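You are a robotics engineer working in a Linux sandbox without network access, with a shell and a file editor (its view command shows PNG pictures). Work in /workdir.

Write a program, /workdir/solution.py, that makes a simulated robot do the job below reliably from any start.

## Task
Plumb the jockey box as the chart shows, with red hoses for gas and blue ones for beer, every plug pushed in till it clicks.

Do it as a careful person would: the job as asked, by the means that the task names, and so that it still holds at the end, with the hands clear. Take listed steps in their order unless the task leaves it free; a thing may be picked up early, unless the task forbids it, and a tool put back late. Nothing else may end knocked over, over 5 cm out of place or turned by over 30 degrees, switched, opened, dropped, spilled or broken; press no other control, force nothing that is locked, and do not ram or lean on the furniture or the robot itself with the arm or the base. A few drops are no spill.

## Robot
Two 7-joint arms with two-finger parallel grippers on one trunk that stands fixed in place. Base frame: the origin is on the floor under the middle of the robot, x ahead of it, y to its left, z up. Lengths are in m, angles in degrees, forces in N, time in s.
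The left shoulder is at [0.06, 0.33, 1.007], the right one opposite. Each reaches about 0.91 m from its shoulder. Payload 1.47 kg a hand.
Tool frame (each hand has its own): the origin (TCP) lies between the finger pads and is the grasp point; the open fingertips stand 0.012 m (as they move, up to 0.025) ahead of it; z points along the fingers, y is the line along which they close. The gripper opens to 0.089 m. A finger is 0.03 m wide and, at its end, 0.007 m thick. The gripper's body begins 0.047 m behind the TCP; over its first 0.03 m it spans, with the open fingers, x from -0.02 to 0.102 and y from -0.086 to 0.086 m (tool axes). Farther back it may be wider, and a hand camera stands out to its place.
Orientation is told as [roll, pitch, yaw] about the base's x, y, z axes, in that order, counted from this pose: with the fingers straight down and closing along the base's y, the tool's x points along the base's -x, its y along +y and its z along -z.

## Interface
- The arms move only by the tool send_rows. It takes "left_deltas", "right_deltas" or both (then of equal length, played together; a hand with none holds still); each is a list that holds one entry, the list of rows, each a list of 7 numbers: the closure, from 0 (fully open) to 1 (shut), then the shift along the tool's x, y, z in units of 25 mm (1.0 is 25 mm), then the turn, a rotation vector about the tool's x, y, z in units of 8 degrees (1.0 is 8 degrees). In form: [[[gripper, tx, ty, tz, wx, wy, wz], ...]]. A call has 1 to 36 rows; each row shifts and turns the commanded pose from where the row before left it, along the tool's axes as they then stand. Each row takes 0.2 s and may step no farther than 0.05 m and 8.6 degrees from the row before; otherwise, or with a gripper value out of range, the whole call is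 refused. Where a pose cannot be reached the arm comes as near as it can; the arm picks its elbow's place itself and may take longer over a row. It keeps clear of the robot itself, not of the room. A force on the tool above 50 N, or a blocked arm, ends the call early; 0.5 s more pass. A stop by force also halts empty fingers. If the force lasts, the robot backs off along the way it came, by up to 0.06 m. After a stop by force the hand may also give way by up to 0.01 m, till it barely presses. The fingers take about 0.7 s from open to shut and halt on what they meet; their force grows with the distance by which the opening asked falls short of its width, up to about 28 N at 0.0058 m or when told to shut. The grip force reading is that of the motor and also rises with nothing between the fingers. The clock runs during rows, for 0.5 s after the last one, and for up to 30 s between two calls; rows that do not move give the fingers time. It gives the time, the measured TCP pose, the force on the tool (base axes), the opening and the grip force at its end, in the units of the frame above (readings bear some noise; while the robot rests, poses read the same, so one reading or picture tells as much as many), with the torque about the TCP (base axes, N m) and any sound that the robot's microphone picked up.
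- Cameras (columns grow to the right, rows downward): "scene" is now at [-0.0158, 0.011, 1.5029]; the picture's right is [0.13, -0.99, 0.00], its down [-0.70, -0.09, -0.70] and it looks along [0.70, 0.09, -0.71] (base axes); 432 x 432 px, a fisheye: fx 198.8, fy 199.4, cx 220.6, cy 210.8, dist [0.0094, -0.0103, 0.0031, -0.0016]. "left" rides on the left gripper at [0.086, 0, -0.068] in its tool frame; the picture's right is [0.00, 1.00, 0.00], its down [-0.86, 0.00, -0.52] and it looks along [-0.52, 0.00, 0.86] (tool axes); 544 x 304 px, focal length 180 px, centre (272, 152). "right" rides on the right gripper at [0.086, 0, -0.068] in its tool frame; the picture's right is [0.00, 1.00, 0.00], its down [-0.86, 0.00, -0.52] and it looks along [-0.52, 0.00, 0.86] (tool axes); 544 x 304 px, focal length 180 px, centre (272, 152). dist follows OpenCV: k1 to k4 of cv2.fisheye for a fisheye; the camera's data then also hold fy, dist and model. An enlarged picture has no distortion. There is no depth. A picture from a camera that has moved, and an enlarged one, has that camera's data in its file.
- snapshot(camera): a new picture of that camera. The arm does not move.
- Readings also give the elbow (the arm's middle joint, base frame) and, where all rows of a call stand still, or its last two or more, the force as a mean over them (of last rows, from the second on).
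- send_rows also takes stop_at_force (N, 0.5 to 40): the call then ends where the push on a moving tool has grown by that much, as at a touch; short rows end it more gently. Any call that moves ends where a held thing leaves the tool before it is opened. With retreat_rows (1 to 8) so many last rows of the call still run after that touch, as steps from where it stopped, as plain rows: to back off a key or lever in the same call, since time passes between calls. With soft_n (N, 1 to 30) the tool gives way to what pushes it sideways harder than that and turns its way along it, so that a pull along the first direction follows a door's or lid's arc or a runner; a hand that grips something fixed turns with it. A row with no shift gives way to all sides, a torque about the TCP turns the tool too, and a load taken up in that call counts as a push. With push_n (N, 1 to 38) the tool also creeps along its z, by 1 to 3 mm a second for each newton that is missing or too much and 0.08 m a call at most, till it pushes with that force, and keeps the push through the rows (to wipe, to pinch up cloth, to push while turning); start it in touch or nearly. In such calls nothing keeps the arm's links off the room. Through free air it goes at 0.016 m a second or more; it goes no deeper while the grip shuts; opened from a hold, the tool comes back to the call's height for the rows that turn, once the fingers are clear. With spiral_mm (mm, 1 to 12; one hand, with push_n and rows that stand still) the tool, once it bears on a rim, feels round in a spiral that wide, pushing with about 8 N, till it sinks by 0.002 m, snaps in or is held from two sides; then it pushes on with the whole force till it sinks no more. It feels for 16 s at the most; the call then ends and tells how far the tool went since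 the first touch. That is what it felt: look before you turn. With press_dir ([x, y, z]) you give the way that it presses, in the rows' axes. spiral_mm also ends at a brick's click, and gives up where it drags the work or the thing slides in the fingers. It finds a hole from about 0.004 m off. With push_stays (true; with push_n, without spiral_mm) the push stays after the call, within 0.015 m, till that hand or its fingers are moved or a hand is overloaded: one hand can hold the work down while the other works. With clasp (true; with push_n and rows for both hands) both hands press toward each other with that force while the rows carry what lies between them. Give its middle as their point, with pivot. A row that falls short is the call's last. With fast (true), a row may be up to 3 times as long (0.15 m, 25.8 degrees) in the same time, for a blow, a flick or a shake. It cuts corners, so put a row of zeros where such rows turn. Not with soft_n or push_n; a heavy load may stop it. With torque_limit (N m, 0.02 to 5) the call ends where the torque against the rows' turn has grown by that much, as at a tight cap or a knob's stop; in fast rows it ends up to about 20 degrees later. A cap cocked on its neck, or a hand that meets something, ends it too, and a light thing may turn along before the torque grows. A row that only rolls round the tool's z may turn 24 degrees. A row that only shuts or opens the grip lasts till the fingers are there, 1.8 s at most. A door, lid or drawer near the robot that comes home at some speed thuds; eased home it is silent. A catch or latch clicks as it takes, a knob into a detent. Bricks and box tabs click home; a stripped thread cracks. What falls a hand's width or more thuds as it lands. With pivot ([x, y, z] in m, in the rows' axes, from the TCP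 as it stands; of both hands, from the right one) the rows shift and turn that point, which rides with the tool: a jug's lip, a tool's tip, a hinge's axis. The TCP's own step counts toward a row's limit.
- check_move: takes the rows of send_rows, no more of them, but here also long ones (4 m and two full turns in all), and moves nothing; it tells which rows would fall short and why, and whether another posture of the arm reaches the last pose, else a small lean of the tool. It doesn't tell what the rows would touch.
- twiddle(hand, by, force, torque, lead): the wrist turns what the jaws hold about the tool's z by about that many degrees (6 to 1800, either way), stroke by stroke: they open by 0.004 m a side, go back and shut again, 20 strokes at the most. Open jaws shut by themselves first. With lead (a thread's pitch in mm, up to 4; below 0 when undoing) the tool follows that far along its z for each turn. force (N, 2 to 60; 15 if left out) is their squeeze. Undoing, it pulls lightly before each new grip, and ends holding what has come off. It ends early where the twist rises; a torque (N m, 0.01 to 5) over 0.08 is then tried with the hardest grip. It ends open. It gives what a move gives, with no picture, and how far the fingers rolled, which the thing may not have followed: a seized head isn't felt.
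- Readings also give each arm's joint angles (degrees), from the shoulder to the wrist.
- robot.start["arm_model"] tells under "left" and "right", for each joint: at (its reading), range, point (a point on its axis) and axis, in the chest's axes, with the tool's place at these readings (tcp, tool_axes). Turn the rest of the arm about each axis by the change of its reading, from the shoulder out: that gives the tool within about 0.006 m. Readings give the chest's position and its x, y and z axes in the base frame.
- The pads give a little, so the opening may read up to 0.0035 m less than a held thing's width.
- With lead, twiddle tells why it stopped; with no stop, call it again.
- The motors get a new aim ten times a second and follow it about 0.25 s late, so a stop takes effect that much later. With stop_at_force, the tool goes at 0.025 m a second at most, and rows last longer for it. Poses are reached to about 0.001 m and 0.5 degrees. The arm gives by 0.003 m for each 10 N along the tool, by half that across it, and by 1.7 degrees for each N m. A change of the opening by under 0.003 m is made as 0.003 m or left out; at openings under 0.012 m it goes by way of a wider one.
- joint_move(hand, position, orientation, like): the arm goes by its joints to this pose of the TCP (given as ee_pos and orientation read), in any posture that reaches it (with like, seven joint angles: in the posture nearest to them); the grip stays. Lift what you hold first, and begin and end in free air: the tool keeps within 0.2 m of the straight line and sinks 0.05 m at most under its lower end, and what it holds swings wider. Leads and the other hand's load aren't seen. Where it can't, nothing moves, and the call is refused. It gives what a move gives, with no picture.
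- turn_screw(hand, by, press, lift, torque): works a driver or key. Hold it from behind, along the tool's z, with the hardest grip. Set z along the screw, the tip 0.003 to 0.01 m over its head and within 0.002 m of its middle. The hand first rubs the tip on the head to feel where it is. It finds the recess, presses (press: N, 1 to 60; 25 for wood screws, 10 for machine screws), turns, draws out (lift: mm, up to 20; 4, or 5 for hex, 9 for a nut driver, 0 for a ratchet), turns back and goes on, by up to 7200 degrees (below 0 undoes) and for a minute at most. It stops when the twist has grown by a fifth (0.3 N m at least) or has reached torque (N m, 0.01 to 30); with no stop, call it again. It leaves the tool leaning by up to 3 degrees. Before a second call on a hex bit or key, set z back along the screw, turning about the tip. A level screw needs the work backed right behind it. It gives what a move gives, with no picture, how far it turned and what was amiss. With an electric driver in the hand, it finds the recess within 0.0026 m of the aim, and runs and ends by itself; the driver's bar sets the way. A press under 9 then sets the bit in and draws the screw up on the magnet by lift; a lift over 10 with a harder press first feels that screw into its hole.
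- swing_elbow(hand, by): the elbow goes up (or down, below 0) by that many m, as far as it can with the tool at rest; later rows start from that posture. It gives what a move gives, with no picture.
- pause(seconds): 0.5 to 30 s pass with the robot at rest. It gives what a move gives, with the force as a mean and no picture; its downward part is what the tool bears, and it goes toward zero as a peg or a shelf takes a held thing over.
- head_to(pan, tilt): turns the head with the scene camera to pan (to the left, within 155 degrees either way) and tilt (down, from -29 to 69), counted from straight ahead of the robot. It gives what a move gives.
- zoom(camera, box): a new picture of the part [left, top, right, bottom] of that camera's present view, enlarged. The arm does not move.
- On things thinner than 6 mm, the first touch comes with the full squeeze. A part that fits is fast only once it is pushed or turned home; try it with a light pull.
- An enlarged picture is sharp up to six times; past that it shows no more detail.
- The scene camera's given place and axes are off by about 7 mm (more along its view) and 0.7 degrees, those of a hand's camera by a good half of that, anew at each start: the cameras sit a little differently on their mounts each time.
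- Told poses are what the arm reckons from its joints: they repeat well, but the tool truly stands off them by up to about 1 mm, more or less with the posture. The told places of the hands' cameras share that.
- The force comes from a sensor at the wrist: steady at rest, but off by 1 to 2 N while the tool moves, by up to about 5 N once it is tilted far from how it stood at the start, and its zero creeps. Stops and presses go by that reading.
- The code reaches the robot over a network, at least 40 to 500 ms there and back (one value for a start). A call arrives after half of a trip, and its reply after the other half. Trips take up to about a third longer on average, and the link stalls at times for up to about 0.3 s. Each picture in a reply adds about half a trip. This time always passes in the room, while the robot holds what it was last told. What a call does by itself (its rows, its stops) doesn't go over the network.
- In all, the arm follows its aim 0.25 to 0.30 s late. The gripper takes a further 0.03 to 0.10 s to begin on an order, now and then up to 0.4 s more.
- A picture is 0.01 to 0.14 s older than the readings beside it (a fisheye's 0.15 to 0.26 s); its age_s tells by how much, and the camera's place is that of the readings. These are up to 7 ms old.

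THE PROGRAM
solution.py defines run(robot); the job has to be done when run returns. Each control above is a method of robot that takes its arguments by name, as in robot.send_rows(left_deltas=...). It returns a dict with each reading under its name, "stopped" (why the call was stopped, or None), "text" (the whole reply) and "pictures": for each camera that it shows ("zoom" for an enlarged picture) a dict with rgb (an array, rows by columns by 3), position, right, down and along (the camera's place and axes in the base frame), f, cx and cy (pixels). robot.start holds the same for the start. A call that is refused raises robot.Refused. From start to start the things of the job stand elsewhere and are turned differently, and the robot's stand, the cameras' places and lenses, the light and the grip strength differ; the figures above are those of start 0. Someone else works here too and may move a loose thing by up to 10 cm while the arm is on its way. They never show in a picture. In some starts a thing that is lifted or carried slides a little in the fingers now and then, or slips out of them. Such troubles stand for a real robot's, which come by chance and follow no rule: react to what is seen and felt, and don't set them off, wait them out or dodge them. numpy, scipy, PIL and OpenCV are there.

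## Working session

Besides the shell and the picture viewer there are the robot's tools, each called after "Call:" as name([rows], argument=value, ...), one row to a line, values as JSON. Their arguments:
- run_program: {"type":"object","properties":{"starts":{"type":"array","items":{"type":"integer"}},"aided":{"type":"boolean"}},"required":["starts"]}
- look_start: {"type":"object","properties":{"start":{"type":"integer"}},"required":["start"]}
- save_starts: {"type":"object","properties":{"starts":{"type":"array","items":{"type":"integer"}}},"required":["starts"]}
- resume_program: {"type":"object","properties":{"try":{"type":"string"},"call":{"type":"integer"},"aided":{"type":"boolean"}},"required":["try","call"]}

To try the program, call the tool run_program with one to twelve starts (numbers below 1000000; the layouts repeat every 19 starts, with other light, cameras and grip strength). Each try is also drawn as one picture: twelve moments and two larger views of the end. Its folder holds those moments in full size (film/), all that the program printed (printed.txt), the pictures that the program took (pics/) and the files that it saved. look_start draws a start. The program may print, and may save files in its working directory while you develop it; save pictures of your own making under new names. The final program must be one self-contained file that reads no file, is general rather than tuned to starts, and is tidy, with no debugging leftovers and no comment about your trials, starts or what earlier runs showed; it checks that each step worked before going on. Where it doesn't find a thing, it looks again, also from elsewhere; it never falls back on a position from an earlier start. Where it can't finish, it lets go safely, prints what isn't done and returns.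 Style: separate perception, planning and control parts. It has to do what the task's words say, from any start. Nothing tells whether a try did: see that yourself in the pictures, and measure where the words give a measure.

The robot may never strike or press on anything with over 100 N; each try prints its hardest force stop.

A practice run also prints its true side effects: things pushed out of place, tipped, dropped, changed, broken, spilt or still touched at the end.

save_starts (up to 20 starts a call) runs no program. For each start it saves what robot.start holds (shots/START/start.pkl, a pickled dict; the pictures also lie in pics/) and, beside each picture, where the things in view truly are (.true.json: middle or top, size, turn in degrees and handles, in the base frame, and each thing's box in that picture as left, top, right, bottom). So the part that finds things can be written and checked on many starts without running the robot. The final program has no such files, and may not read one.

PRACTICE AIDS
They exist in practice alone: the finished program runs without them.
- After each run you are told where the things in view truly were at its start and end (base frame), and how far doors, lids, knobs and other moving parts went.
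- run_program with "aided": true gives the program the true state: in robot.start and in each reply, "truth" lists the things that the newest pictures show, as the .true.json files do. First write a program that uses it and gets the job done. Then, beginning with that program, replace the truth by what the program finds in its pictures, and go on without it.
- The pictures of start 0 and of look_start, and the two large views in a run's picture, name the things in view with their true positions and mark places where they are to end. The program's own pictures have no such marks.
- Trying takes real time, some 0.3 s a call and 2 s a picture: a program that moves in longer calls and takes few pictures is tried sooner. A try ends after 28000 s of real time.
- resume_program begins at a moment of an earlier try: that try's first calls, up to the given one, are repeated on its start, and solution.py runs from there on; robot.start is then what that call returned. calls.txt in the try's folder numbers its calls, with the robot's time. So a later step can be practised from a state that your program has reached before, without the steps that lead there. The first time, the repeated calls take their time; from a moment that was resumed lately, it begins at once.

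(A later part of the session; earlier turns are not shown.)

```bash
cd /workdir && ls -la src && wc -l src/*.py && cat mk.py ed.py && cat src/0*.py src/1*.py
```

```text
total 108
drwxr-xr-x  2 agent agent  4096 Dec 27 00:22 .
drwxr-xr-x 10 agent agent  4096 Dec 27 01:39 ..
-rw-r--r--  1 agent agent  2705 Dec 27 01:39 0_head.py
-rw-r--r--  1 agent agent 19523 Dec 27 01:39 1_perception.py
-rw-r--r--  1 agent agent 15350 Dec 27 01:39 2_hoses.py
-rw-r--r--  1 agent agent  2804 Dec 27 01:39 3_bench.py
-rw-r--r--  1 agent agent  7880 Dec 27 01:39 4_model.py
-rw-r--r--  1 agent agent 23181 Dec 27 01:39 5_plans.py
-rw-r--r--  1 agent agent  7226 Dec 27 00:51 6_control.py
-rw-r--r--  1 agent agent 14460 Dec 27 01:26 7_job.py
   85 src/0_head.py
  398 src/1_perception.py
  299 src/2_hoses.py
   60 src/3_bench.py
  178 src/4_model.py
  435 src/5_plans.py
  166 src/6_control.py
  284 src/7_job.py
 1905 total
import glob,sys,re
# mk.py [final|dev|<extra file>]: join the parts
mode=sys.argv[1] if len(sys.argv)>1 else 'dev'
src=''.join(open(f).read() for f in sorted(glob.glob('/workdir/src/*.py')))
open('/workdir/sol.py','w').write(src+open('/workdir/devtail.py').read())
if mode=='final':
    src=''.join(l for l in src.splitlines(True) if '#DEV' not in l)
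    open('/workdir/solution.py','w').write(src.rstrip()+'\n')
elif mode!='lib':
    extra=open('/workdir/devtail.py').read()
    if mode!='dev': extra+=open(mode).read()
    open('/workdir/solution.py','w').write(src+extra)
def sub(f,a,b,n=1):
    s=open(f).read(); assert s.count(a)==n,(f,a,s.count(a)); open(f,'w').write(s.replace(a,b))
def cut(f,a,z,b):
    s=open(f).read(); i=s.index(a); j=s.index(z,i) if z else len(s); open(f,'w').write(s[:i]+b+s[j:])
H,P,O,B,M,L,C,J=['/workdir/src/'+n for n in ('0_head.py','1_perception.py','2_hoses.py','3_bench.py','4_model.py','5_plans.py','6_control.py','7_job.py')]
"""Plumb the jockey box: regulator -red- keg GAS and keg BEER -blue- jockey box, for stout and cider.

The file has four parts: perception (pictures to sockets, plugs and hoses), planning (what to
take, with which hand, along which way), control (moves and force work) and the job itself.
All lengths are in metres and all places in the robot's base frame.
"""
import itertools
from dataclasses import dataclass, field

import cv2
import numpy as np
from scipy import ndimage, optimize, sparse
from scipy.sparse import csgraph
from scipy.spatial import cKDTree
from scipy.spatial.transform import Rotation

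HANDS = ("left", "right")
SIDE = {"left": 1.0, "right": -1.0}
COLOURS = ("red", "blue")
DRINKS = ("stout", "cider")
UP = np.array([0.0, 0.0, 1.0])

# A plug along its axis, counted from the front face of its body.
STEM_END, BODY_END, FERRULE_END = 0.016, -0.030, -0.039
STEM_RADIUS, BODY_RADIUS, FERRULE_RADIUS = 0.004, 0.0085, 0.0055
HOSE_RADIUS, HOSE_LENGTH = 0.004, 0.650

# For each kind of fixture: the colours of its two sockets, their spacing and their height.
KINDS = {
    "regulator": (("red", "red"), 0.064, 0.052),
    "box": (("blue", "blue"), 0.070, 0.060),
    "keg": (("red", "blue"), 0.052, 0.166),
}
# Their shapes as blocks: front and rear (counted from the sockets), width and height.
BLOCKS = {"regulator": [(0.0, 0.16, 0.15, 0.135), (0.018, 0.16, 0.15, 0.27)], "box": [(0.0, 0.35, 0.26, 0.27)]}
RING_RADIUS = 0.013
KEG_RADIUS = 0.073
# The middle of the block on a keg lies this far behind its sockets.
KEG_BLOCK_OFFSET = 0.0065


class Trouble(Exception):
    """A step did not work out; the robot is free to try again."""


def unit(v):
    v = np.asarray(v, float)
    return v / (np.linalg.norm(v, axis=-1, keepdims=True) + 1e-12)


def heading(angle):
    """The level unit vector at this angle from straight ahead, or one for each of many."""
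    return np.stack([np.cos(angle), np.sin(angle), np.zeros_like(angle)], -1)


def bearing(v):
    return float(np.arctan2(v[1], v[0]))


def wrap(angle):
    return (angle + np.pi) % (2 * np.pi) - np.pi


def turn(rotvec):
    return Rotation.from_rotvec(rotvec).as_matrix()


def rotvec_of(matrix):
    return Rotation.from_matrix(matrix).as_rotvec()


def arc_lengths(points):
    return np.r_[0.0, np.cumsum(np.linalg.norm(np.diff(points, axis=0), axis=1))]


def resampled(points, step):
    """Points along this line, evenly spaced by at most `step`."""
    run = arc_lengths(points)
    even = np.linspace(0, run[-1], int(run[-1] / step) + 2)
    return np.column_stack([np.interp(even, run, column) for column in np.transpose(points)])


def ramp(x, low, high):
    return np.clip((x - low) / (high - low), 0.0, 1.0)


# ======================================================================================
# Perception
# ======================================================================================

@dataclass
class View:
    """A pinhole picture; the columns of `axes` are its right, down and along directions."""
    rgb: np.ndarray
    position: np.ndarray
    axes: np.ndarray
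    f: float
    centre: np.ndarray

    @classmethod
    def of(cls, picture):
        axes = np.column_stack([picture["right"], picture["down"], picture["along"]])
        return cls(picture["rgb"], np.array(picture["position"], float),
                   Rotation.from_matrix(axes).as_matrix(), picture["f"],
                   np.array([picture["cx"], picture["cy"]]) - 0.5)

    def corrected(self, offset):
        """The same picture with the camera shifted and turned on its mount."""
        return View(self.rgb, self.position + self.axes @ offset[:3], self.axes @ turn(offset[3:]),
                    self.f, self.centre)

    def project(self, points):
        local = (np.asarray(points) - self.position) @ self.axes
        return self.centre + self.f * local[..., :2] / np.maximum(local[..., 2:], 1e-3)

    def ray(self, pixels):
        flat = (np.asarray(pixels, float) - self.centre) / self.f
        return unit(np.concatenate([flat, np.ones_like(flat[..., :1])], -1) @ self.axes.T)

    def on_plane(self, pixels, point, normal):
        ray = self.ray(pixels)
        return self.position + ray * (((point - self.position) @ normal) / (ray @ normal))[..., None]

    def at_height(self, pixels, height):
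        return self.on_plane(pixels, height * UP, UP)


def sample(image, pixels):
    """The image's values at these (column, row) places; zero outside of it."""
    pixels = np.asarray(pixels)
    return ndimage.map_coordinates(image, [pixels[..., 1], pixels[..., 0]], order=1, mode="constant")


def top_view(views, height, x_range, y_range, step):
    """Join pictures from one place into a map of the level plane at this height (ahead is up)."""
    position = views[0].position
    shape = (int((x_range[1] - x_range[0]) / step), int((y_range[1] - y_range[0]) / step))
    top = View(None, position, np.array([[0.0, -1, 0], [-1, 0, 0], [0, 0, -1]]),
               (position[2] - height) / step,
               np.array([y_range[1] - position[1], x_range[1] - position[0]]) / step)
    total, weight = np.zeros(shape + (3,), np.float32), np.full(shape, 1e-6, np.float32)

    def lens(view):
        return np.array([[view.f, 0, view.centre[0]], [0, view.f, view.centre[1]], [0, 0, 1]])

    for view in views:
        mapping = lens(view) @ view.axes.T @ top.axes @ np.linalg.inv(lens(top))
        inside = np.pad(np.ones(np.subtract(view.rgb.shape[:2], 2), np.uint8), 1)
        fade = np.minimum(cv2.distanceTransform(inside, cv2.DIST_C, 3), 12)
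        flags = cv2.INTER_LINEAR | cv2.WARP_INVERSE_MAP
        share = cv2.warpPerspective(fade, mapping, shape[::-1], flags=flags)
        total += share[..., None] * cv2.warpPerspective(view.rgb, mapping, shape[::-1], flags=flags)
        weight += share
    top.rgb = (total / weight[..., None]).astype(np.uint8)
    return top


def channels(rgb):
    return np.moveaxis(cv2.GaussianBlur(rgb.astype(np.float32), (0, 0), 0.7) + 10, -1, 0)


def colour_map(rgb, colour):
    """How surely each pixel has the colour of the red or the blue parts, from 0 to 1."""
    r, g, b = channels(rgb)
    if colour == "red":
        return ramp(np.log(r / g) - np.abs(np.log(g / b)), 0.15, 0.55) * ramp(r - g, 15, 40)
    return ramp(np.log(b / r), 0.15, 0.55) * ramp(np.log(b / g), 0.05, 0.25) * ramp(b - r, 10, 35)


def white_map(rgb, table_colour):
    """How surely each pixel has the pale grey of a plug's stem rather than the table's colour."""
    r, g, b = channels(rgb)
    table = np.asarray(table_colour, float) + 10
    paler = np.log(b / r) - np.log(table[2] / table[0])
    coloured = colour_map(rgb, "red") + colour_map(rgb, "blue")
    return ramp(paler, 0.12, 0.32) * ramp(g / table[1], 0.35, 0.6) * (1 - np.minimum(coloured, 1))


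# ---- Sockets and fixtures ------------------------------------------------------------

@dataclass
class Ring:
    colour: str
    pixel: np.ndarray
    width: float


def find_rings(view):
    """The free sockets in a picture: coloured discs with a dark hole in the middle."""
    rings = []
    for colour in COLOURS:
        level = colour_map(view.rgb, colour)
        r, g, b = channels(view.rgb)
        chroma = r - g if colour == "red" else b - r
        outlines, _ = cv2.findContours((level > 0.5).astype(np.uint8), cv2.RETR_CCOMP, cv2.CHAIN_APPROX_NONE)
        for outline in outlines:
            if len(outline) < 24 or cv2.contourArea(outline, True) > 0:
                continue
            middle, sizes, angle = cv2.fitEllipse(outline)
            if not 0.3 * max(sizes) < min(sizes) or not max(sizes) < 200:
                continue
            spin = turn([0, 0, np.radians(angle)])[:2, :2]

            def radius(pixels):
                return np.linalg.norm((pixels - middle) @ spin / (np.array(sizes) / 2), axis=-1)

            if np.percentile(np.abs(radius(outline[:, 0]) - 1), 90) > 0.05 + 1.2 / min(sizes):
                continue
            span = np.arange(-int(max(sizes) / 2), int(max(sizes) / 2) + 1)
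            pixels = np.round(middle) + np.stack(np.meshgrid(span, span), -1).reshape(-1, 2)
            away, value = radius(pixels), sample(chroma, pixels)
            band, core = value[(away > 0.6) & (away < 0.85)], value[away < 0.25]
            if not len(core) or np.mean(core) > 0.55 * np.median(band) or np.percentile(band, 10) < 0.5 * np.median(band):
                continue
            hole = ramp(value / np.median(band), 0.85, 0.35) * (away < 0.7)
            rings.append(Ring(colour, hole @ pixels / hole.sum(), max(sizes) + 1))
    return rings


@dataclass(eq=False)
class Fixture:
    """A keg, the regulator or the jockey box, placed by its two sockets."""
    kind: str
    points: np.ndarray
    drinks: tuple = ()

    @property
    def colours(self):
        return KINDS[self.kind][0]

    @property
    def middle(self):
        return self.points.mean(0)

    @property
    def back(self):
        """The level direction from its front to its back."""
        return unit(np.cross(self.points[0] - self.points[1], UP))

    @property
    def inward(self):
        """The direction in which a plug goes in."""
        return -UP if self.kind == "keg" else self.back


def find_fixtures(view):
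    """Pair the rings up into fixtures; the table's height follows from the rings' spacing."""
    rings = find_rings(view)
    best = None
    for table in np.arange(0.55, 0.95, 0.004):
        pairs = []
        for kind, (colours, spacing, height) in KINDS.items():
            for pair in itertools.permutations(rings, 2):
                if (pair[0].colour, pair[1].colour) != colours:
                    continue
                points = view.at_height([ring.pixel for ring in pair], table + height)
                error = np.linalg.norm(points[0] - points[1]) / spacing - 1
                if abs(error) < 0.1 and (kind == "keg" or points[0, 1] > points[1, 1]):
                    pairs.append((error ** 2, Fixture(kind, points)))
        cost = sum(error - 0.01 for error, _ in pairs)
        if best is None or cost < best[0]:
            best = (cost, table, [fixture for _, fixture in pairs])
    return best[2], best[1]


def match_rings(view, rings, fixture, wanted, reach):
    """The pixels of these sockets of a fixture, which may stand off by `reach`; None if not seen."""
    points = fixture.points[wanted]
    scale = view.f / max((points.mean(0) - view.position) @ view.axes[:, 2], 1e-3)
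    choices = [[ring.pixel for ring in rings if ring.colour == fixture.colours[index]
                and 0.7 < ring.width / (2 * RING_RADIUS * scale) < 1.9] for index in wanted]
    best, least = None, 1.0
    for pixels in itertools.product(*choices):
        errors = (pixels - view.project(points)) / scale
        misfit = max(np.linalg.norm(errors.mean(0)) / reach, np.linalg.norm(errors[0] - errors[-1]) / (0.004 + 0.3 * reach))
        if misfit < least:
            best, least = np.array(pixels), misfit
    return best


def locate_ring(view, point, normal, colour, reach):
    """Where in its panel a ring truly lies, even if partly hidden, and how well it shows."""
    step, across = 0.0004, unit(np.cross(normal, view.axes[:, 1]))
    directions = np.array([across, np.cross(normal, across)]) * step
    inner, outer = int((RING_RADIUS + 0.003) / step), int((RING_RADIUS + 0.003 + reach) / step)
    grid = np.stack(np.meshgrid(*[np.arange(-outer, outer + 1)] * 2), -1)
    level = sample(colour_map(view.rgb, colour), view.project(point + grid @ directions))
    radius = step * np.hypot(*np.meshgrid(*[np.arange(-inner, inner + 1)] * 2))
    zones = (radius < 0.0046, (radius > 0.0052) & (radius < RING_RADIUS), (radius > RING_RADIUS) & (radius < RING_RADIUS + 0.003))
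    pattern = sum(weight * zone / zone.sum() for weight, zone in zip((-0.6, 1.0, -0.7), zones))
    fit = cv2.matchTemplate(level.astype(np.float32), pattern.astype(np.float32), cv2.TM_CCORR)
    best = np.argwhere(fit > fit.max() - 0.02).mean(0)[::-1]
    return point + (best - (outer - inner)) @ directions, float(fit.max())


def adjust(sightings, fixtures):
    """Find the sockets and how each camera sits on its mount, from rings seen in many pictures.

    A sighting is (camera, view, fixture, pixels). The fixtures are moved to the best places;
    the cameras' offsets are returned.
    """
    cameras = ("scene",) + HANDS
    spread = np.array([[0.008] * 3 + [0.012] * 3] + [[0.004] * 3 + [0.007] * 3] * 2).ravel()
    first = np.array([fixture.points for fixture in fixtures])

    def errors(x):
        offsets = dict(zip(cameras, (x[:18] * spread).reshape(3, 6)))
        points = first + 0.03 * x[18:].reshape(first.shape)
        out = [0.7 * x, (points[:, 0, 2] - points[:, 1, 2]) / 0.002]
        for camera, view, fixture, pixels in sightings:
            view, pair = view.corrected(offsets[camera]), points[fixtures.index(fixture)]
            depth = (pair.mean(0) - view.position) @ view.axes[:, 2]
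            out.append(((view.project(pair) - pixels) / view.f * depth / 0.0007).ravel())
        return np.concatenate(out)

    x = optimize.least_squares(errors, np.zeros(18 + first.size), loss="soft_l1", max_nfev=60).x
    for fixture, points in zip(fixtures, first + 0.03 * x[18:].reshape(first.shape)):
        fixture.points = points
    return dict(zip(cameras, (x[:18] * spread).reshape(3, 6)))


def lettering(ink):
    """A word's ink, cut to its extent and brought to a fixed size and contrast."""
    rows, columns = np.flatnonzero(ink.mean(1) > 0.08), np.flatnonzero(ink.mean(0) > 0.05)
    if not len(rows) or not len(columns):
        return np.zeros(16 * 72)
    word = cv2.resize(ink[rows[0]:rows[-1] + 1, columns[0]:columns[-1] + 1], (72, 16), interpolation=cv2.INTER_AREA)
    word = cv2.GaussianBlur(word, (0, 0), 1.0).ravel()
    return unit(word - word.mean())


def reads_cider(view, fixture, index):
    """Positive where the word over this socket is CIDER, negative where it is STOUT."""
    right = np.cross(fixture.back, UP)
    across, above = np.meshgrid(np.arange(-0.029, 0.029, 0.0004), np.arange(0.036, 0.015, -0.0004))
    points = fixture.points[index] + across[..., None] * right + above[..., None] * UP
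    patch = sample(view.rgb.mean(-1).astype(np.float32), view.project(points))
    seen = lettering(ramp(patch / max(np.percentile(patch, 80), 1), 0.85, 0.45).astype(np.float32))
    scores = []
    for word in ("CIDER", "STOUT"):
        ink = np.zeros((80, 260), np.uint8)
        cv2.putText(ink, word, (10, 60), cv2.FONT_HERSHEY_SIMPLEX, 2, 255, 7)
        scores.append(seen @ lettering(ink.astype(np.float32) / 255))
    return scores[0] - scores[1]


def greenness(view, keg):
    """The share of green on a keg's label; the chart and the labels show cider in green."""
    facing = bearing(view.position - keg.middle)
    points = [keg.middle + KEG_RADIUS * heading(facing + angle) - depth * UP
              for angle in np.linspace(-0.7, 0.7, 15) for depth in np.linspace(0.085, 0.145, 8)]
    r, g, b = (sample(channel, view.project(points)) for channel in channels(view.rgb))
    return float(np.mean((g > 1.1 * r) & (g > 1.3 * b)))


# ---- The table and the plugs ---------------------------------------------------------

def find_table(top, height, fixtures):
    """The table's colour and its outline (a convex polygon)."""
    front = np.mean([fixture.middle for fixture in fixtures], 0)
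    spots = np.array([[front[0] - x, front[1] + y, height]
                      for x in np.linspace(0.08, 0.2, 10) for y in np.linspace(-0.3, 0.3, 30)])
    r, g, b = channels(top.rgb)
    colour = np.array([np.median(sample(channel, top.project(spots))) for channel in (r, g, b)])
    like = (np.abs(np.log(b / r * colour[0] / colour[2])) < 0.2) & (g > 0.6 * colour[1])
    like = cv2.morphologyEx(like.astype(np.uint8), cv2.MORPH_OPEN, np.ones((9, 9)))
    like = cv2.morphologyEx(like, cv2.MORPH_CLOSE, np.ones((25, 25)))
    outlines, _ = cv2.findContours(like, cv2.RETR_EXTERNAL, cv2.CHAIN_APPROX_SIMPLE)
    hull = cv2.approxPolyDP(cv2.convexHull(max(outlines, key=cv2.contourArea)), 2, True)[:, 0]
    return colour - 10, top.at_height(hull, height)[:, :2]


@dataclass(eq=False)
class Plug:
    """A loose plug: the middle of its body's front face and the direction of its stem."""
    colour: str
    face: np.ndarray
    axis: np.ndarray
    score: float = 0.0

    def at(self, distance):
        return self.face + distance * self.axis


def plug_pattern():
    """Points on and by a lying plug, as (along, across, up) from the middle of its face."""
    def patch(along, across, up):
        return np.array(list(itertools.product(along, across, [up])))

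    body_run = np.linspace(BODY_END + 0.004, -0.003, 6)
    return {
        "core": patch(np.r_[BODY_END + 0.002, body_run, -0.001], [-0.002, 0.002], BODY_RADIUS),
        "flank": patch(body_run, [-0.0068, 0.0068], 0.001),
        "beside": patch(body_run, [-0.0135, 0.0135], 0.0),
        "stem": patch(np.linspace(0.006, STEM_END - 0.002, 5), [-0.0015, 0.0015], 0.003),
        "ferrule": patch([BODY_END - 0.004, BODY_END - 0.006], [-0.002, 0, 0.002], FERRULE_RADIUS),
        "hose": patch(np.linspace(FERRULE_END - 0.016, FERRULE_END - 0.005, 4), [-0.0012, 0.0012], 0.001),
    }


def find_plugs(top, table, colour, table_colour):
    """The lying plugs of one colour in a top view, the clearest first."""
    level, white = colour_map(top.rgb, colour), white_map(top.rgb, table_colour)
    height, pattern = table + BODY_RADIUS, plug_pattern()
    step = (top.position[2] - height) / top.f

    def score(poses):
        x, y, cos, sin = poses[:, :1], poses[:, 1:2], np.cos(poses[:, 2:]), np.sin(poses[:, 2:])

        def mean(image, part):
            along, across, up = (pattern[part] - [BODY_END / 2, 0, 0]).T
            points = np.broadcast_arrays(x + along * cos - across * sin, y + along * sin + across * cos, height + up)
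            return sample(image, top.project(np.stack(points, -1))).mean(1)

        return (0.2 * mean(level, "core") + 0.25 * mean(level, "flank") - 0.1 * mean(level, "beside")
                + 0.25 * mean(white, "stem") + 0.15 * (1 - mean(level, "ferrule")) + 0.15 * mean(level, "hose"))

    size = int(0.013 / step) | 1
    thick = cv2.blur(level, (size, size)) > 0.8
    stride = max(1, round(0.002 / step))
    spots = top.at_height(np.argwhere(thick[::stride, ::stride])[:, ::-1] * stride, height)[:, :2]
    if not len(spots):
        return []
    angles = np.radians(np.arange(0, 360, 15))
    poses = np.column_stack([np.repeat(spots, len(angles), 0), np.tile(angles, len(spots))])
    scores, plugs = score(poses), []
    nudges = np.array(list(itertools.product((0, -1, 1), repeat=3))) * [0.001, 0.001, 0.06]
    while scores.max() > 0.6 and len(plugs) < 20:
        pose = poses[scores.argmax()]
        scores[(np.linalg.norm(poses[:, :2] - pose[:2], axis=1) < 0.014) & (np.cos(poses[:, 2] - pose[2]) > -0.5)] = 0
        for scale in (1, 1, 1, 0.5, 0.5):
            near = pose + scale * nudges
            pose = near[score(near).argmax()]
        near = pose + np.array(list(itertools.product(np.linspace(-1, 1, 7), repeat=3))) * [0.003, 0.003, 0.15]
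        pose = np.average(near, axis=0, weights=np.exp(60 * score(near)))
        axis = heading(pose[2])
        plugs.append(Plug(colour, np.r_[pose[:2], height] - BODY_END / 2 * axis, axis, float(score(pose[None])[0])))
    plugs.sort(key=lambda plug: -plug.score)
    return [plug for i, plug in enumerate(plugs)
            if all(np.linalg.norm(plug.at(BODY_END / 2) - other.at(BODY_END / 2)) > 0.014 for other in plugs[:i])]


def plug_arc(along, radius, span, flats=False):
    """Points over the top of a round or an eight-sided part of a plug, as (along, across, up)."""
    angles = np.radians(np.linspace(-span, span, 13))
    radius = radius / np.cos((angles + np.pi / 8) % (np.pi / 4) - np.pi / 8) ** flats
    return np.column_stack([np.full(13, along), radius * np.sin(angles), radius * np.cos(angles)])


def find_held_plug(view, colour, middle, axes):
    """How a plug between the fingers is off from lying along axes[:, 0] with its middle here.

    Gives its shift along these axes, its tilt (tip down) and how well it shows.
    """
    picture = cv2.GaussianBlur(np.log(view.rgb.astype(np.float32) + 15), (0, 0), 0.8)
    slope = np.sqrt(sum(cv2.Sobel(picture, -1, *order, scale=0.125) ** 2 for order in ((0, 1), (1, 0))).sum(-1))
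    edges, level = slope / (slope + 0.08), colour_map(view.rgb, colour)
    edges -= cv2.GaussianBlur(edges, (0, 0), 6)
    outline = np.vstack([plug_arc(-0.001, BODY_RADIUS, 50, True)] * 2
                        + [plug_arc(BODY_END + 0.0044, BODY_RADIUS, 50, True), plug_arc(BODY_END, 0.00755, 65, True),
                           plug_arc(BODY_END, 0.00505, 85), plug_arc(FERRULE_END, 0.00505, 95), plug_arc(FERRULE_END, 0.0035, 85)])
    coloured = np.vstack([plug_arc(BODY_END, 0.0065, 70), plug_arc(FERRULE_END, 0.0025, 80), plug_arc(-0.004, 0.008, 40)])
    plain = np.vstack([plug_arc(BODY_END - 0.004, 0.005, 25), plug_arc(0, 0.0102, 40)])
    spread = np.array([0.004, 0.0015, 0.004, 0.2])

    def score(offsets, sharp):
        frames = axes @ Rotation.from_euler("y", offsets[:, 3]).as_matrix()

        def mean(image, points):
            points = np.einsum("nij,pj->npi", frames, points - [BODY_END / 2, 0, 0])
            return sample(image, view.project((middle + offsets[:, :3] @ axes.T)[:, None] + points)).mean(1)

        return (mean(sharp, outline) + 0.1 * (mean(level, coloured) - mean(level, plain))
                - 0.003 * np.sum((offsets / spread) ** 2, axis=1) - 0.006 * np.log1p((offsets[:, 0] / 0.001) ** 2))

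    chance = np.random.default_rng(0)
    offsets = chance.normal(size=(20000, 4)) * spread
    for blur in (2.5, 2.0, 1.5, 1.0, 0.7, 0.5, 0.5):
        scores = score(offsets, cv2.GaussianBlur(edges, (0, 0), blur))
        best = offsets[np.argsort(-scores)[:60]]
        offsets = np.vstack([best, best[chance.integers(60, size=2000)]
                             + 0.6 * (best[chance.integers(60, size=2000)] - best[chance.integers(60, size=2000)])])
    return best[0, :3], best[0, 3], float(scores.max())
```

```bash
cd /workdir && cat src/6_control.py src/7_job.py
```

```text
# ======================================================================================
# Control
# ======================================================================================

FULL_OPENING = 0.0888
PARK_POSTURE = (40, -65, -30, 130, -30, 110, -115)
CAMERA_PLACE = np.array([0.086, 0.0, -0.068])
CAMERA_AXES = np.array([[0.0, 1.0, 0.0], [-0.855, 0.0, -0.519], [-0.519, 0.0, 0.855]]).T


class Hand:
    """One arm with its gripper and its camera."""

    def __init__(self, robot, name):
        self.robot, self.name = robot, name
        self.reply, self.closure = robot.start, 0.0
        self.pose = park_pose(name)
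        self.mount = np.zeros(6)
        self.clicks = 0

    def read(self, what):
        return np.array(self.reply[f"{self.name}_{what}"], float)

    @property
    def tool(self):
        return self.read("ee_pos"), Rotation.from_euler("xyz", self.read("orientation"), degrees=True).as_matrix() @ FINGERS_DOWN

    @property
    def point(self):
        """The measured place of the point between the fingertips."""
        tcp, axes = self.tool
        return tcp + axes @ HOLD_POINT

    @property
    def force(self):
        return self.read("ft_force")

    @property
    def holds_plug(self):
        return 0.0135 < self.read("width") < 0.0195

    @property
    def holds_hose(self):
        return 0.002 < self.read("width") < 0.0105

    @property
    def here(self):
        """The pose last asked for, at the measured place."""
        return np.r_[self.point, self.pose[3:]]

    def rows(self, poses):
        (tcp, axes), rows = self.tool, []
        for next_tcp, next_axes in zip(*tool_of(poses)):
            shift, twist = (next_tcp - tcp) @ axes / 0.025, np.degrees(rotvec_of(axes.T @ next_axes)) / 8
            rows.append([self.closure, *shift.tolist(), *twist.tolist()])
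            tcp, axes = next_tcp, next_axes
        return rows

    def send(self, rows, **options):
        send_together([self], [rows], **options)

    def reaches(self, waypoints):
        """Whether the arm could pass through these poses from where it is."""
        poses = through(self.pose, waypoints, step=0.3, twist=0.6)
        try:
            answer = self.robot.check_move(**{f"{self.name}_deltas": [self.rows(poses)]})
        except self.robot.Refused as refusal:
            note("   refused", refusal)  #DEV
            return False
        if "every row is in reach" not in answer["text"]: note("   check", len(poses), answer["text"][:300])  #DEV
        return "every row is in reach" in answer["text"]

    def follow(self, poses):
        """Note at which of these poses the hand has come to stand; True if it is the last one."""
        (tcp, axes), (tcps, all_axes) = self.tool, tool_of(poses)
        away = np.linalg.norm(tcps - tcp, axis=1) + 0.1 * np.linalg.norm(all_axes - axes, axis=(1, 2))
        arrived = away[-1] < 0.02
        self.pose = poses[-1 if arrived and not self.reply["stopped"] else away.argmin()]
        return arrived

    def move(self, *waypoints, **options):
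        return move_together([self], [waypoints], **options)

    def nudge(self, shift, twist=np.zeros(3)):
        """Shift and turn the hand's aim a little, whatever it presses on."""
        axes = self.tool[1]
        self.send([[self.closure, *(shift @ axes / 0.025).tolist(), *(np.degrees(twist @ axes) / 8).tolist()]])

    def go(self, *waypoints, **options):
        if not self.move(*waypoints, **options):
            raise Trouble(f"the {self.name} hand was stopped on its way")

    def jaws(self, opening):
        self.closure = float(np.clip(1 - opening / FULL_OPENING, 0, 1))
        self.send([[self.closure] + [0.0] * 6])

    def settle_in_park(self):
        """Go by the joints to the waiting posture."""
        self.pose = park_pose(self.name)
        tcp, axes = tool_of(self.pose)
        angles = Rotation.from_matrix(axes @ FINGERS_DOWN).as_euler("xyz", degrees=True)
        self.reply = self.robot.joint_move(hand=self.name, position=tcp.tolist(), orientation=angles.tolist(),
                                           like=list(PARK_POSTURE))

    def raw_view(self, points=None, margin=0.03):
        """A picture from the hand's camera, enlarged round these points if any are given."""
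        if points is None:
            return View.of(self.robot.snapshot(camera=self.name)["pictures"][self.name])
        tcp, axes = self.tool
        camera = View(None, tcp + axes @ CAMERA_PLACE, axes @ CAMERA_AXES, 180.0, np.array([272.0, 152.0]))
        pixels = camera.project(points)
        spare = margin * camera.f / np.linalg.norm(np.mean(points, 0) - camera.position)
        half = np.clip(np.max((np.ptp(pixels, axis=0) / 2 + spare) / camera.centre), 1 / 6, 1) * camera.centre
        middle = np.clip((pixels.min(0) + pixels.max(0)) / 2, half, 2 * camera.centre - half)
        box = np.round(np.r_[middle - half, middle + half]).astype(int).tolist()
        return View.of(self.robot.zoom(camera=self.name, box=box)["pictures"]["zoom"])

    def view(self, points=None, margin=0.03):
        return self.raw_view(points, margin).corrected(self.mount)


def send_together(hands, rows, **options):
    reply = hands[0].robot.send_rows(**{f"{hand.name}_deltas": [some] for hand, some in zip(hands, rows)}, **options)
    for hand in hands:
        hand.reply = reply
        hand.clicks += "snap" in reply["text"] or "click" in reply["text"]
        trace(hand, options)  #DEV


def move_together(hands, ways, step=0.035, **options):
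    """Take the hands through their waypoints in step; True if nothing stopped them on the way."""
    poses = through(np.array([hand.here for hand in hands]), np.swapaxes(ways, 0, 1), step=step)
    for first in range(0, len(poses), 36):
        parts = np.swapaxes(poses[first:first + 36], 0, 1)
        send_together(hands, [hand.rows(part) for hand, part in zip(hands, parts)], **options)
        arrived = [hand.follow(part) for hand, part in zip(hands, parts)]
        if hands[0].reply["stopped"] or not all(arrived):
            return False
    return True


class Head:
    """The scene camera, which looks the table over in enlarged tiles."""
    TILES = [(x, y) for y in (-0.31, 0.13) for x in (-0.88, -0.44, 0, 0.44, 0.88)]

    def __init__(self, robot):
        self.robot, self.lens = robot, robot.start["pictures"]["scene"]
        self.mount = np.zeros(6)
        robot.head_to(pan=0, tilt=57)
        robot.pause(seconds=0.5)

    def pixel(self, x, y):
        """Where the fisheye shows the direction (x, y, 1) of the camera's frame."""
        lens, slope = self.lens, np.hypot(x, y) + 1e-9
        angle = np.arctan(slope)
        angle *= 1 + sum(k * angle ** (2 * i + 2) for i, k in enumerate(lens["dist"]))
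        return lens["cx"] + lens["f"] * angle * x / slope, lens["cy"] + lens["fy"] * angle * y / slope

    def tile(self, x, y, half=0.23):
        box = [self.pixel(x - half, y)[0], self.pixel(x, y - half)[1],
               self.pixel(x + half, y)[0], self.pixel(x, y + half)[1]]
        return View.of(self.robot.zoom(camera="scene", box=[round(edge) for edge in box])["pictures"]["zoom"])

    def raw_views(self):
        return [self.tile(x, y) for x, y in self.TILES]


# ======================================================================================
# The job
# ======================================================================================

START_GAP = 0.005
HARDEST_PUSH = 25
SEARCH = 0.001 * np.array([(0, 0), (0, 1.8), (0, -1.8), (2, 0), (-2, 0), (0, 3.6), (0, -3.6),
                           (2, 2.5), (-2, 2.5), (2, -2.5), (-2, -2.5)])
ROCKING = np.array([(0, 1, 0), (0, 0, 0.6), (0, -1, 0), (0, 0, -0.6)])


class Job:
    def __init__(self, robot):
        self.hands = {name: Hand(robot, name) for name in HANDS}
        for hand in self.hands.values():
            hand.settle_in_park()
        self.head = Head(robot)
        self.bench = None
        self.misses = []

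    # ---- Getting to know the bench ----

    def look_round(self):
        tiles = self.head.raw_views()
        fixtures, table = find_fixtures(table_view(tiles, 0.74))
        if sorted(fixture.kind for fixture in fixtures) != ["box", "keg", "keg", "regulator"]:
            raise Trouble("the two kegs, the regulator and the box were not all found")
        self.bench = bench = Bench(table, fixtures)
        sightings = []
        for tile in tiles:
            rings = find_rings(tile)
            sightings += [("scene", tile, fixture, match_rings(tile, rings, fixture, [0, 1], 0.012)) for fixture in fixtures]
        for hand in self.hands.values():
            sightings += self.tour(hand)
        mounts = adjust([sighting for sighting in sightings if sighting[3] is not None], fixtures)
        self.head.mount = mounts["scene"]
        for name, hand in self.hands.items():
            hand.mount = mounts[name]
        bench.table = float(np.median([fixture.middle[2] - KINDS[fixture.kind][2] for fixture in fixtures]))
        top = table_view([tile.corrected(self.head.mount) for tile in tiles], bench.table)
        bench.colour, bench.outline = find_table(top, bench.table, fixtures)
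        kegs = sorted((fixture for fixture in fixtures if fixture.kind == "keg"), key=lambda keg: greenness(top, keg))
        for keg, drink in zip(kegs, DRINKS):
            keg.drinks = (drink, drink)
        for fixture in fixtures:
            if fixture.kind != "keg":
                fixture.drinks = DRINKS if reads_cider(top, fixture, 1) > reads_cider(top, fixture, 0) else DRINKS[::-1]
        bench.sockets = [Socket(fixture, index) for fixture in fixtures for index in (0, 1)]
        note_bench(self, sightings, mounts)  #DEV

    def tour(self, hand):
        """Show a hand's camera the nearest keg and panel from several sides."""
        sightings, side = [], SIDE[hand.name]
        keg, panel = (max((fixture for fixture in self.bench.fixtures if (fixture.kind == "keg") == is_keg),
                          key=lambda fixture: side * fixture.middle[1]) for is_keg in (True, False))
        stops = [(keg, pose_at(keg.middle + [-0.02, 0, 0.15], side * np.radians(yaw), np.radians(pitch)))
                 for yaw, pitch in ((190, 13), (100, 18), (95, 75), (135, 75))]
        for yaw, rise in ((45, 0.15), (0, 0.09)):
            yaw = bearing(panel.back) + side * np.radians(yaw)
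            stops.append((panel, pose_at(panel.middle - 0.2 * heading(yaw) + rise * UP, yaw, -0.2)))
        for fixture, pose in stops:
            ways = ([pose], [aloft(pose, hand.name, self.bench), pose])
            way = next((way for way in ways if way_is_clear([hand.pose] + way, self.bench, 0.04) and hand.reaches(way)), None)
            if way is not None:
                hand.go(*way)
                view = hand.raw_view(fixture.points, 0.07)
                sightings.append((hand.name, view, fixture, match_rings(view, find_rings(view), fixture, [0, 1], 0.06)))
        self.withdraw(hand)
        return sightings

    def look_over(self):
        bench = self.bench
        top = table_view([tile.corrected(self.head.mount) for tile in self.head.raw_views()], bench.table)
        survey = survey_table(top, bench)
        note_survey(self, top, survey)  #DEV
        return survey

    # ---- Handling ----

    def withdraw(self, hand):
        way = [aloft(hand.pose, hand.name, self.bench), park_pose(hand.name)]
        if hand.reaches(way):
            hand.move(*way)
        else:
            hand.move(np.r_[way[0][:3], hand.pose[3:]])
        hand.settle_in_park()

    def choose(self, survey):
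        for plan in plans(survey, self.bench):
            if all(sum(np.linalg.norm(errand.grasp.pose[:3] - miss) < 0.01 for miss in self.misses) < 2
                   and self.hands[errand.grasp.hand].reaches(errand.waypoints) for errand in plan):
                return plan
        return None

    def sight(self, hand, grasp):
        """Look at a plug or hose from close by and say at which pose to take it."""
        point, yaw = grasp.pose[:3], grasp.pose[3]
        view = hand.view([point], 0.045)
        if grasp.plug:
            plug = plug_near(view, point, bearing(grasp.plug.axis), grasp.colour, self.bench)
            found = plug and (plug.at(HOLD_DISTANCE), yaw + wrap(bearing(plug.axis) - bearing(grasp.plug.axis)))
        else:
            found = hose_near(view, point, yaw, grasp.colour)
        note_sight(view, grasp, found)  #DEV
        if not found:
            raise Trouble(f"the {grasp.colour} hose does not lie where it was seen")
        return pose_at(*found, *grasp.pose[4:])

    def touch_table(self, hand, pose):
        """Lower the hand at this pose till the fingertips just touch the table."""
        level = self.bench.table + fingertip_drop(pose, hand.read("width"))
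        low = np.r_[pose[:2], level, pose[3:]]
        hand.go(moved(low, 0.024 * UP), stop_at_force=8)
        hand.go(moved(low, 0.0035 * UP), step=0.003, stop_at_force=4)
        rest = hand.force[2]
        for _ in range(9):
            hand.nudge(np.r_[0.5 * (low[:2] - hand.point[:2]), -0.001])
            if hand.force[2] - rest > 1.3:
                break
        note("   touch", round((hand.point[2] - level) * 1000, 1), ((hand.point - low[:3])[:2] * 1000).round(1))  #DEV
        if abs(hand.point[2] - level) > 0.004:
            raise Trouble("the fingertips did not come down on the table")
        hand.nudge((0.0005 + 0.0003 * (hand.force[2] - rest)) * UP)

    def take(self, hand, grasp):
        hand.jaws(grasp.opening)
        hand.go(grasp.approach[0])
        hand.go(*grasp.approach[1:], stop_at_force=8)
        pose = self.sight(hand, grasp)
        self.touch_table(hand, pose)
        hand.jaws(0)
        if not (hand.holds_plug if grasp.plug else hand.holds_hose):
            raise Trouble("the fingers did not close on the plug or hose alone")
        return Grip.at(pose, hand.point[2] - self.bench.table)

    def line_up(self, hand, socket, grip):
        """Look at the plug in the fingers and at its socket; give the pose with the tip before the hole."""
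        inward = socket.fixture.inward
        view = hand.view([hand.point, socket.point], 0.025)
        axes = hand.tool[1] @ FINGERS_DOWN @ turn([0, grip.lean, 0])
        shift, tilt, plug_fit = find_held_plug(view, socket.colour, hand.point + axes @ grip.middle, axes)
        point, ring_fit = locate_ring(view, socket.point, inward, socket.colour, 0.01)
        note("   ring", round(ring_fit, 2), ((point - socket.point) * 1000).round(1), "plug", round(plug_fit, 2), (shift * 1000).round(1), np.degrees(tilt).round(1))  #DEV
        note_held(hand, "standoff", grip, view)  #DEV
        if ring_fit < 0.4:
            raise Trouble(f"{socket} is not where it was seen")
        grip = grip.slipped(shift + [0, 0, 0.0005], tilt)
        start = moved(grip.pose_before(socket, hand.pose, START_GAP), point - socket.point)
        if plug_fit < 0.2 or not way_is_clear([start, moved(start, (START_GAP + STEM_END) * inward)], self.bench, -0.002):
            raise Trouble("the plug has slipped in the fingers")
        return start

    def press_in(self, hand, socket, aim, rest):
        """Push on, giving way sideways and rocking the plug so that it cannot wedge, till it clicks."""
        inward, frame = socket.fixture.inward, plug_axes(aim, socket)
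        clicks, first = hand.clicks, hand.point
        for count in range(22):
            force, (tcp, axes) = hand.force - rest, hand.tool
            rocking = turn(frame @ ROCKING[count % 4] * np.radians(np.clip(0.5 * (count - 3), 0, 4)))
            twist = 0.8 * rotvec_of(rocking @ tool_of(aim)[1] @ axes.T)
            advance = np.clip(0.0007 * (min(13 + 2 * count, HARDEST_PUSH) + force @ inward), -0.003, 0.003)
            hand.nudge(advance * inward + 0.0003 * (force - inward * (force @ inward))
                       + np.cross(twist, tcp - socket.at(0.004)), twist)
            if hand.clicks > clicks or (hand.point - first) @ inward > STEM_END + 0.003:
                break
        note("   pressed", count, hand.clicks > clicks, round((hand.point - aim[:3]) @ inward * 1000 - 1000 * START_GAP, 1), ((hand.point - aim[:3]) @ frame * 1000)[1:].round(1), (hand.force - rest).round(1))  #DEV
        hand.nudge(0.0006 * (hand.force - rest))
        return hand.clicks > clicks

    def push_home(self, hand, socket, grip):
        """Feel for the hole round the place where it was seen, and press the plug in."""
        inward, rest = socket.fixture.inward, hand.force
        start = self.line_up(hand, socket, grip)
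        face, presses = 0.0, 0
        for left, up in SEARCH:
            aim = moved(start, plug_axes(start, socket) @ [0, left, up])
            hand.go(moved(aim, -0.007 * inward), step=0.005, stop_at_force=8)
            hand.move(aim, step=0.004, stop_at_force=6)
            hand.move(moved(aim, (START_GAP + 0.008) * inward), step=0.0016, stop_at_force=9)
            depth = (hand.point - aim[:3]) @ inward - START_GAP
            note("   mouth", left, up, round(depth * 1000, 1))  #DEV
            if not hand.holds_plug or presses == 3:
                break
            if depth > face + 0.0025:
                presses += 1
                if self.press_in(hand, socket, aim, rest):
                    socket.filled = True
                    return
            face = depth if depth < face or presses else face
            hand.move(moved(aim, -0.003 * inward), step=0.004, stop_at_force=15)
        hand.move(moved(start, -LOOK_GAP * inward), step=0.005, stop_at_force=15)
        raise Trouble(f"no click at {socket}")

    def go_back(self, hands, ways):
        """Lead the hands back along these ways from where they have come to."""
        nearest = int(np.argmin([np.linalg.norm(pose[:3] - hands[0].point) for pose in ways[0]]))
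        return move_together(hands, [way[nearest::-1] for way in ways], stop_at_force=10)

    def put_back(self, errands):
        """Lay a hose back to where it lay."""
        hands = [self.hands[errand.grasp.hand] for errand in errands]
        if hands and self.go_back(hands, [[moved(errand.grasp.pose, 0.015 * UP)] + errand.lift for errand in errands]):
            for hand in hands:
                self.set_down(hand)

    def put_aside(self, errand, anchor, survey):
        """Lay down the free end of a hose that is plugged in at `anchor`."""
        hand, tether = self.hands[errand.grasp.hand], anchor.at(FERRULE_END)
        path = np.linspace(hand.point, tether, 100)
        places = resting_places(errand.grasp, hand.pose, path, tether, hand.name, survey, self.bench)
        way = next((way for way in ways_down(errand.grasp, hand.pose, 0.06, places, tether, self.bench) if hand.reaches(way)), None)
        if way and hand.move(*way, stop_at_force=10):
            self.set_down(hand)

    def set_down(self, hand):
        low = np.r_[hand.pose[:2], self.bench.table + fingertip_drop(hand.pose, 0) + 0.002, hand.pose[3:]]
        hand.move(low, step=0.004, stop_at_force=4)

    def leave(self, hand, opening):
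        """Let go, back off along the fingers and go to wait."""
        if np.linalg.norm(hand.point - park_pose(hand.name)[:3]) > 0.02:
            hand.jaws(opening)
            hand.move(moved(hand.here, -0.08 * hand.tool[1][:, 2]), stop_at_force=8)
            self.withdraw(hand)

    def deliver(self, hand, errand, grip):
        try:
            hand.go(*errand.carry, stop_at_force=10)
            if errand.socket:
                self.push_home(hand, errand.socket, grip)
            else:
                self.set_down(hand)
        except Trouble:
            self.go_back([hand], [errand.lift[-1:] + errand.carry])
            raise

    def carry_out(self, plan, survey):
        hands, grips, under_way = [self.hands[errand.grasp.hand] for errand in plan], [], []
        note_plan(plan)  #DEV
        try:
            for hand, errand in zip(hands, plan):
                self.busy = errand
                grips.append(self.take(hand, errand.grasp))
            under_way = list(plan)
            if not move_together(hands, [errand.lift for errand in plan], stop_at_force=8):
                raise Trouble("the hose could not be lifted")
            note_scene(self)  #DEV
            for hand, errand, grip in zip(hands, plan, grips):
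                self.busy = errand
                self.deliver(hand, errand, grip)
                note_scene(self)  #DEV
                under_way.remove(errand)
                self.leave(hand, errand.grasp.opening)
        except Trouble as trouble:
            print(f"{trouble}; trying again")
            note("TROUBLE", trouble)  #DEV
            note_scene(self)  #DEV
            self.misses.append(self.busy.grasp.pose[:3])
            holding = [errand for errand in under_way if self.hands[errand.grasp.hand].read("width") > 0.002]
            if holding and plan[0].socket and plan[0].socket.filled:
                self.put_aside(holding[0], plan[0].socket, survey)
            else:
                self.put_back(holding)
            for hand, errand in zip(hands, plan):
                self.leave(hand, errand.grasp.opening)

    def work(self):
        self.look_round()
        for _ in range(18):
            if all(socket.filled for socket in self.bench.sockets):
                break
            survey = self.look_over()
            plan = self.choose(survey)
            if plan is None:
                break
            self.carry_out(plan, survey)
        self.look_over()  #DEV
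        print("not done:", [str(socket) for socket in self.bench.sockets if not socket.filled])


def run(robot):
    Job(robot).work()
```

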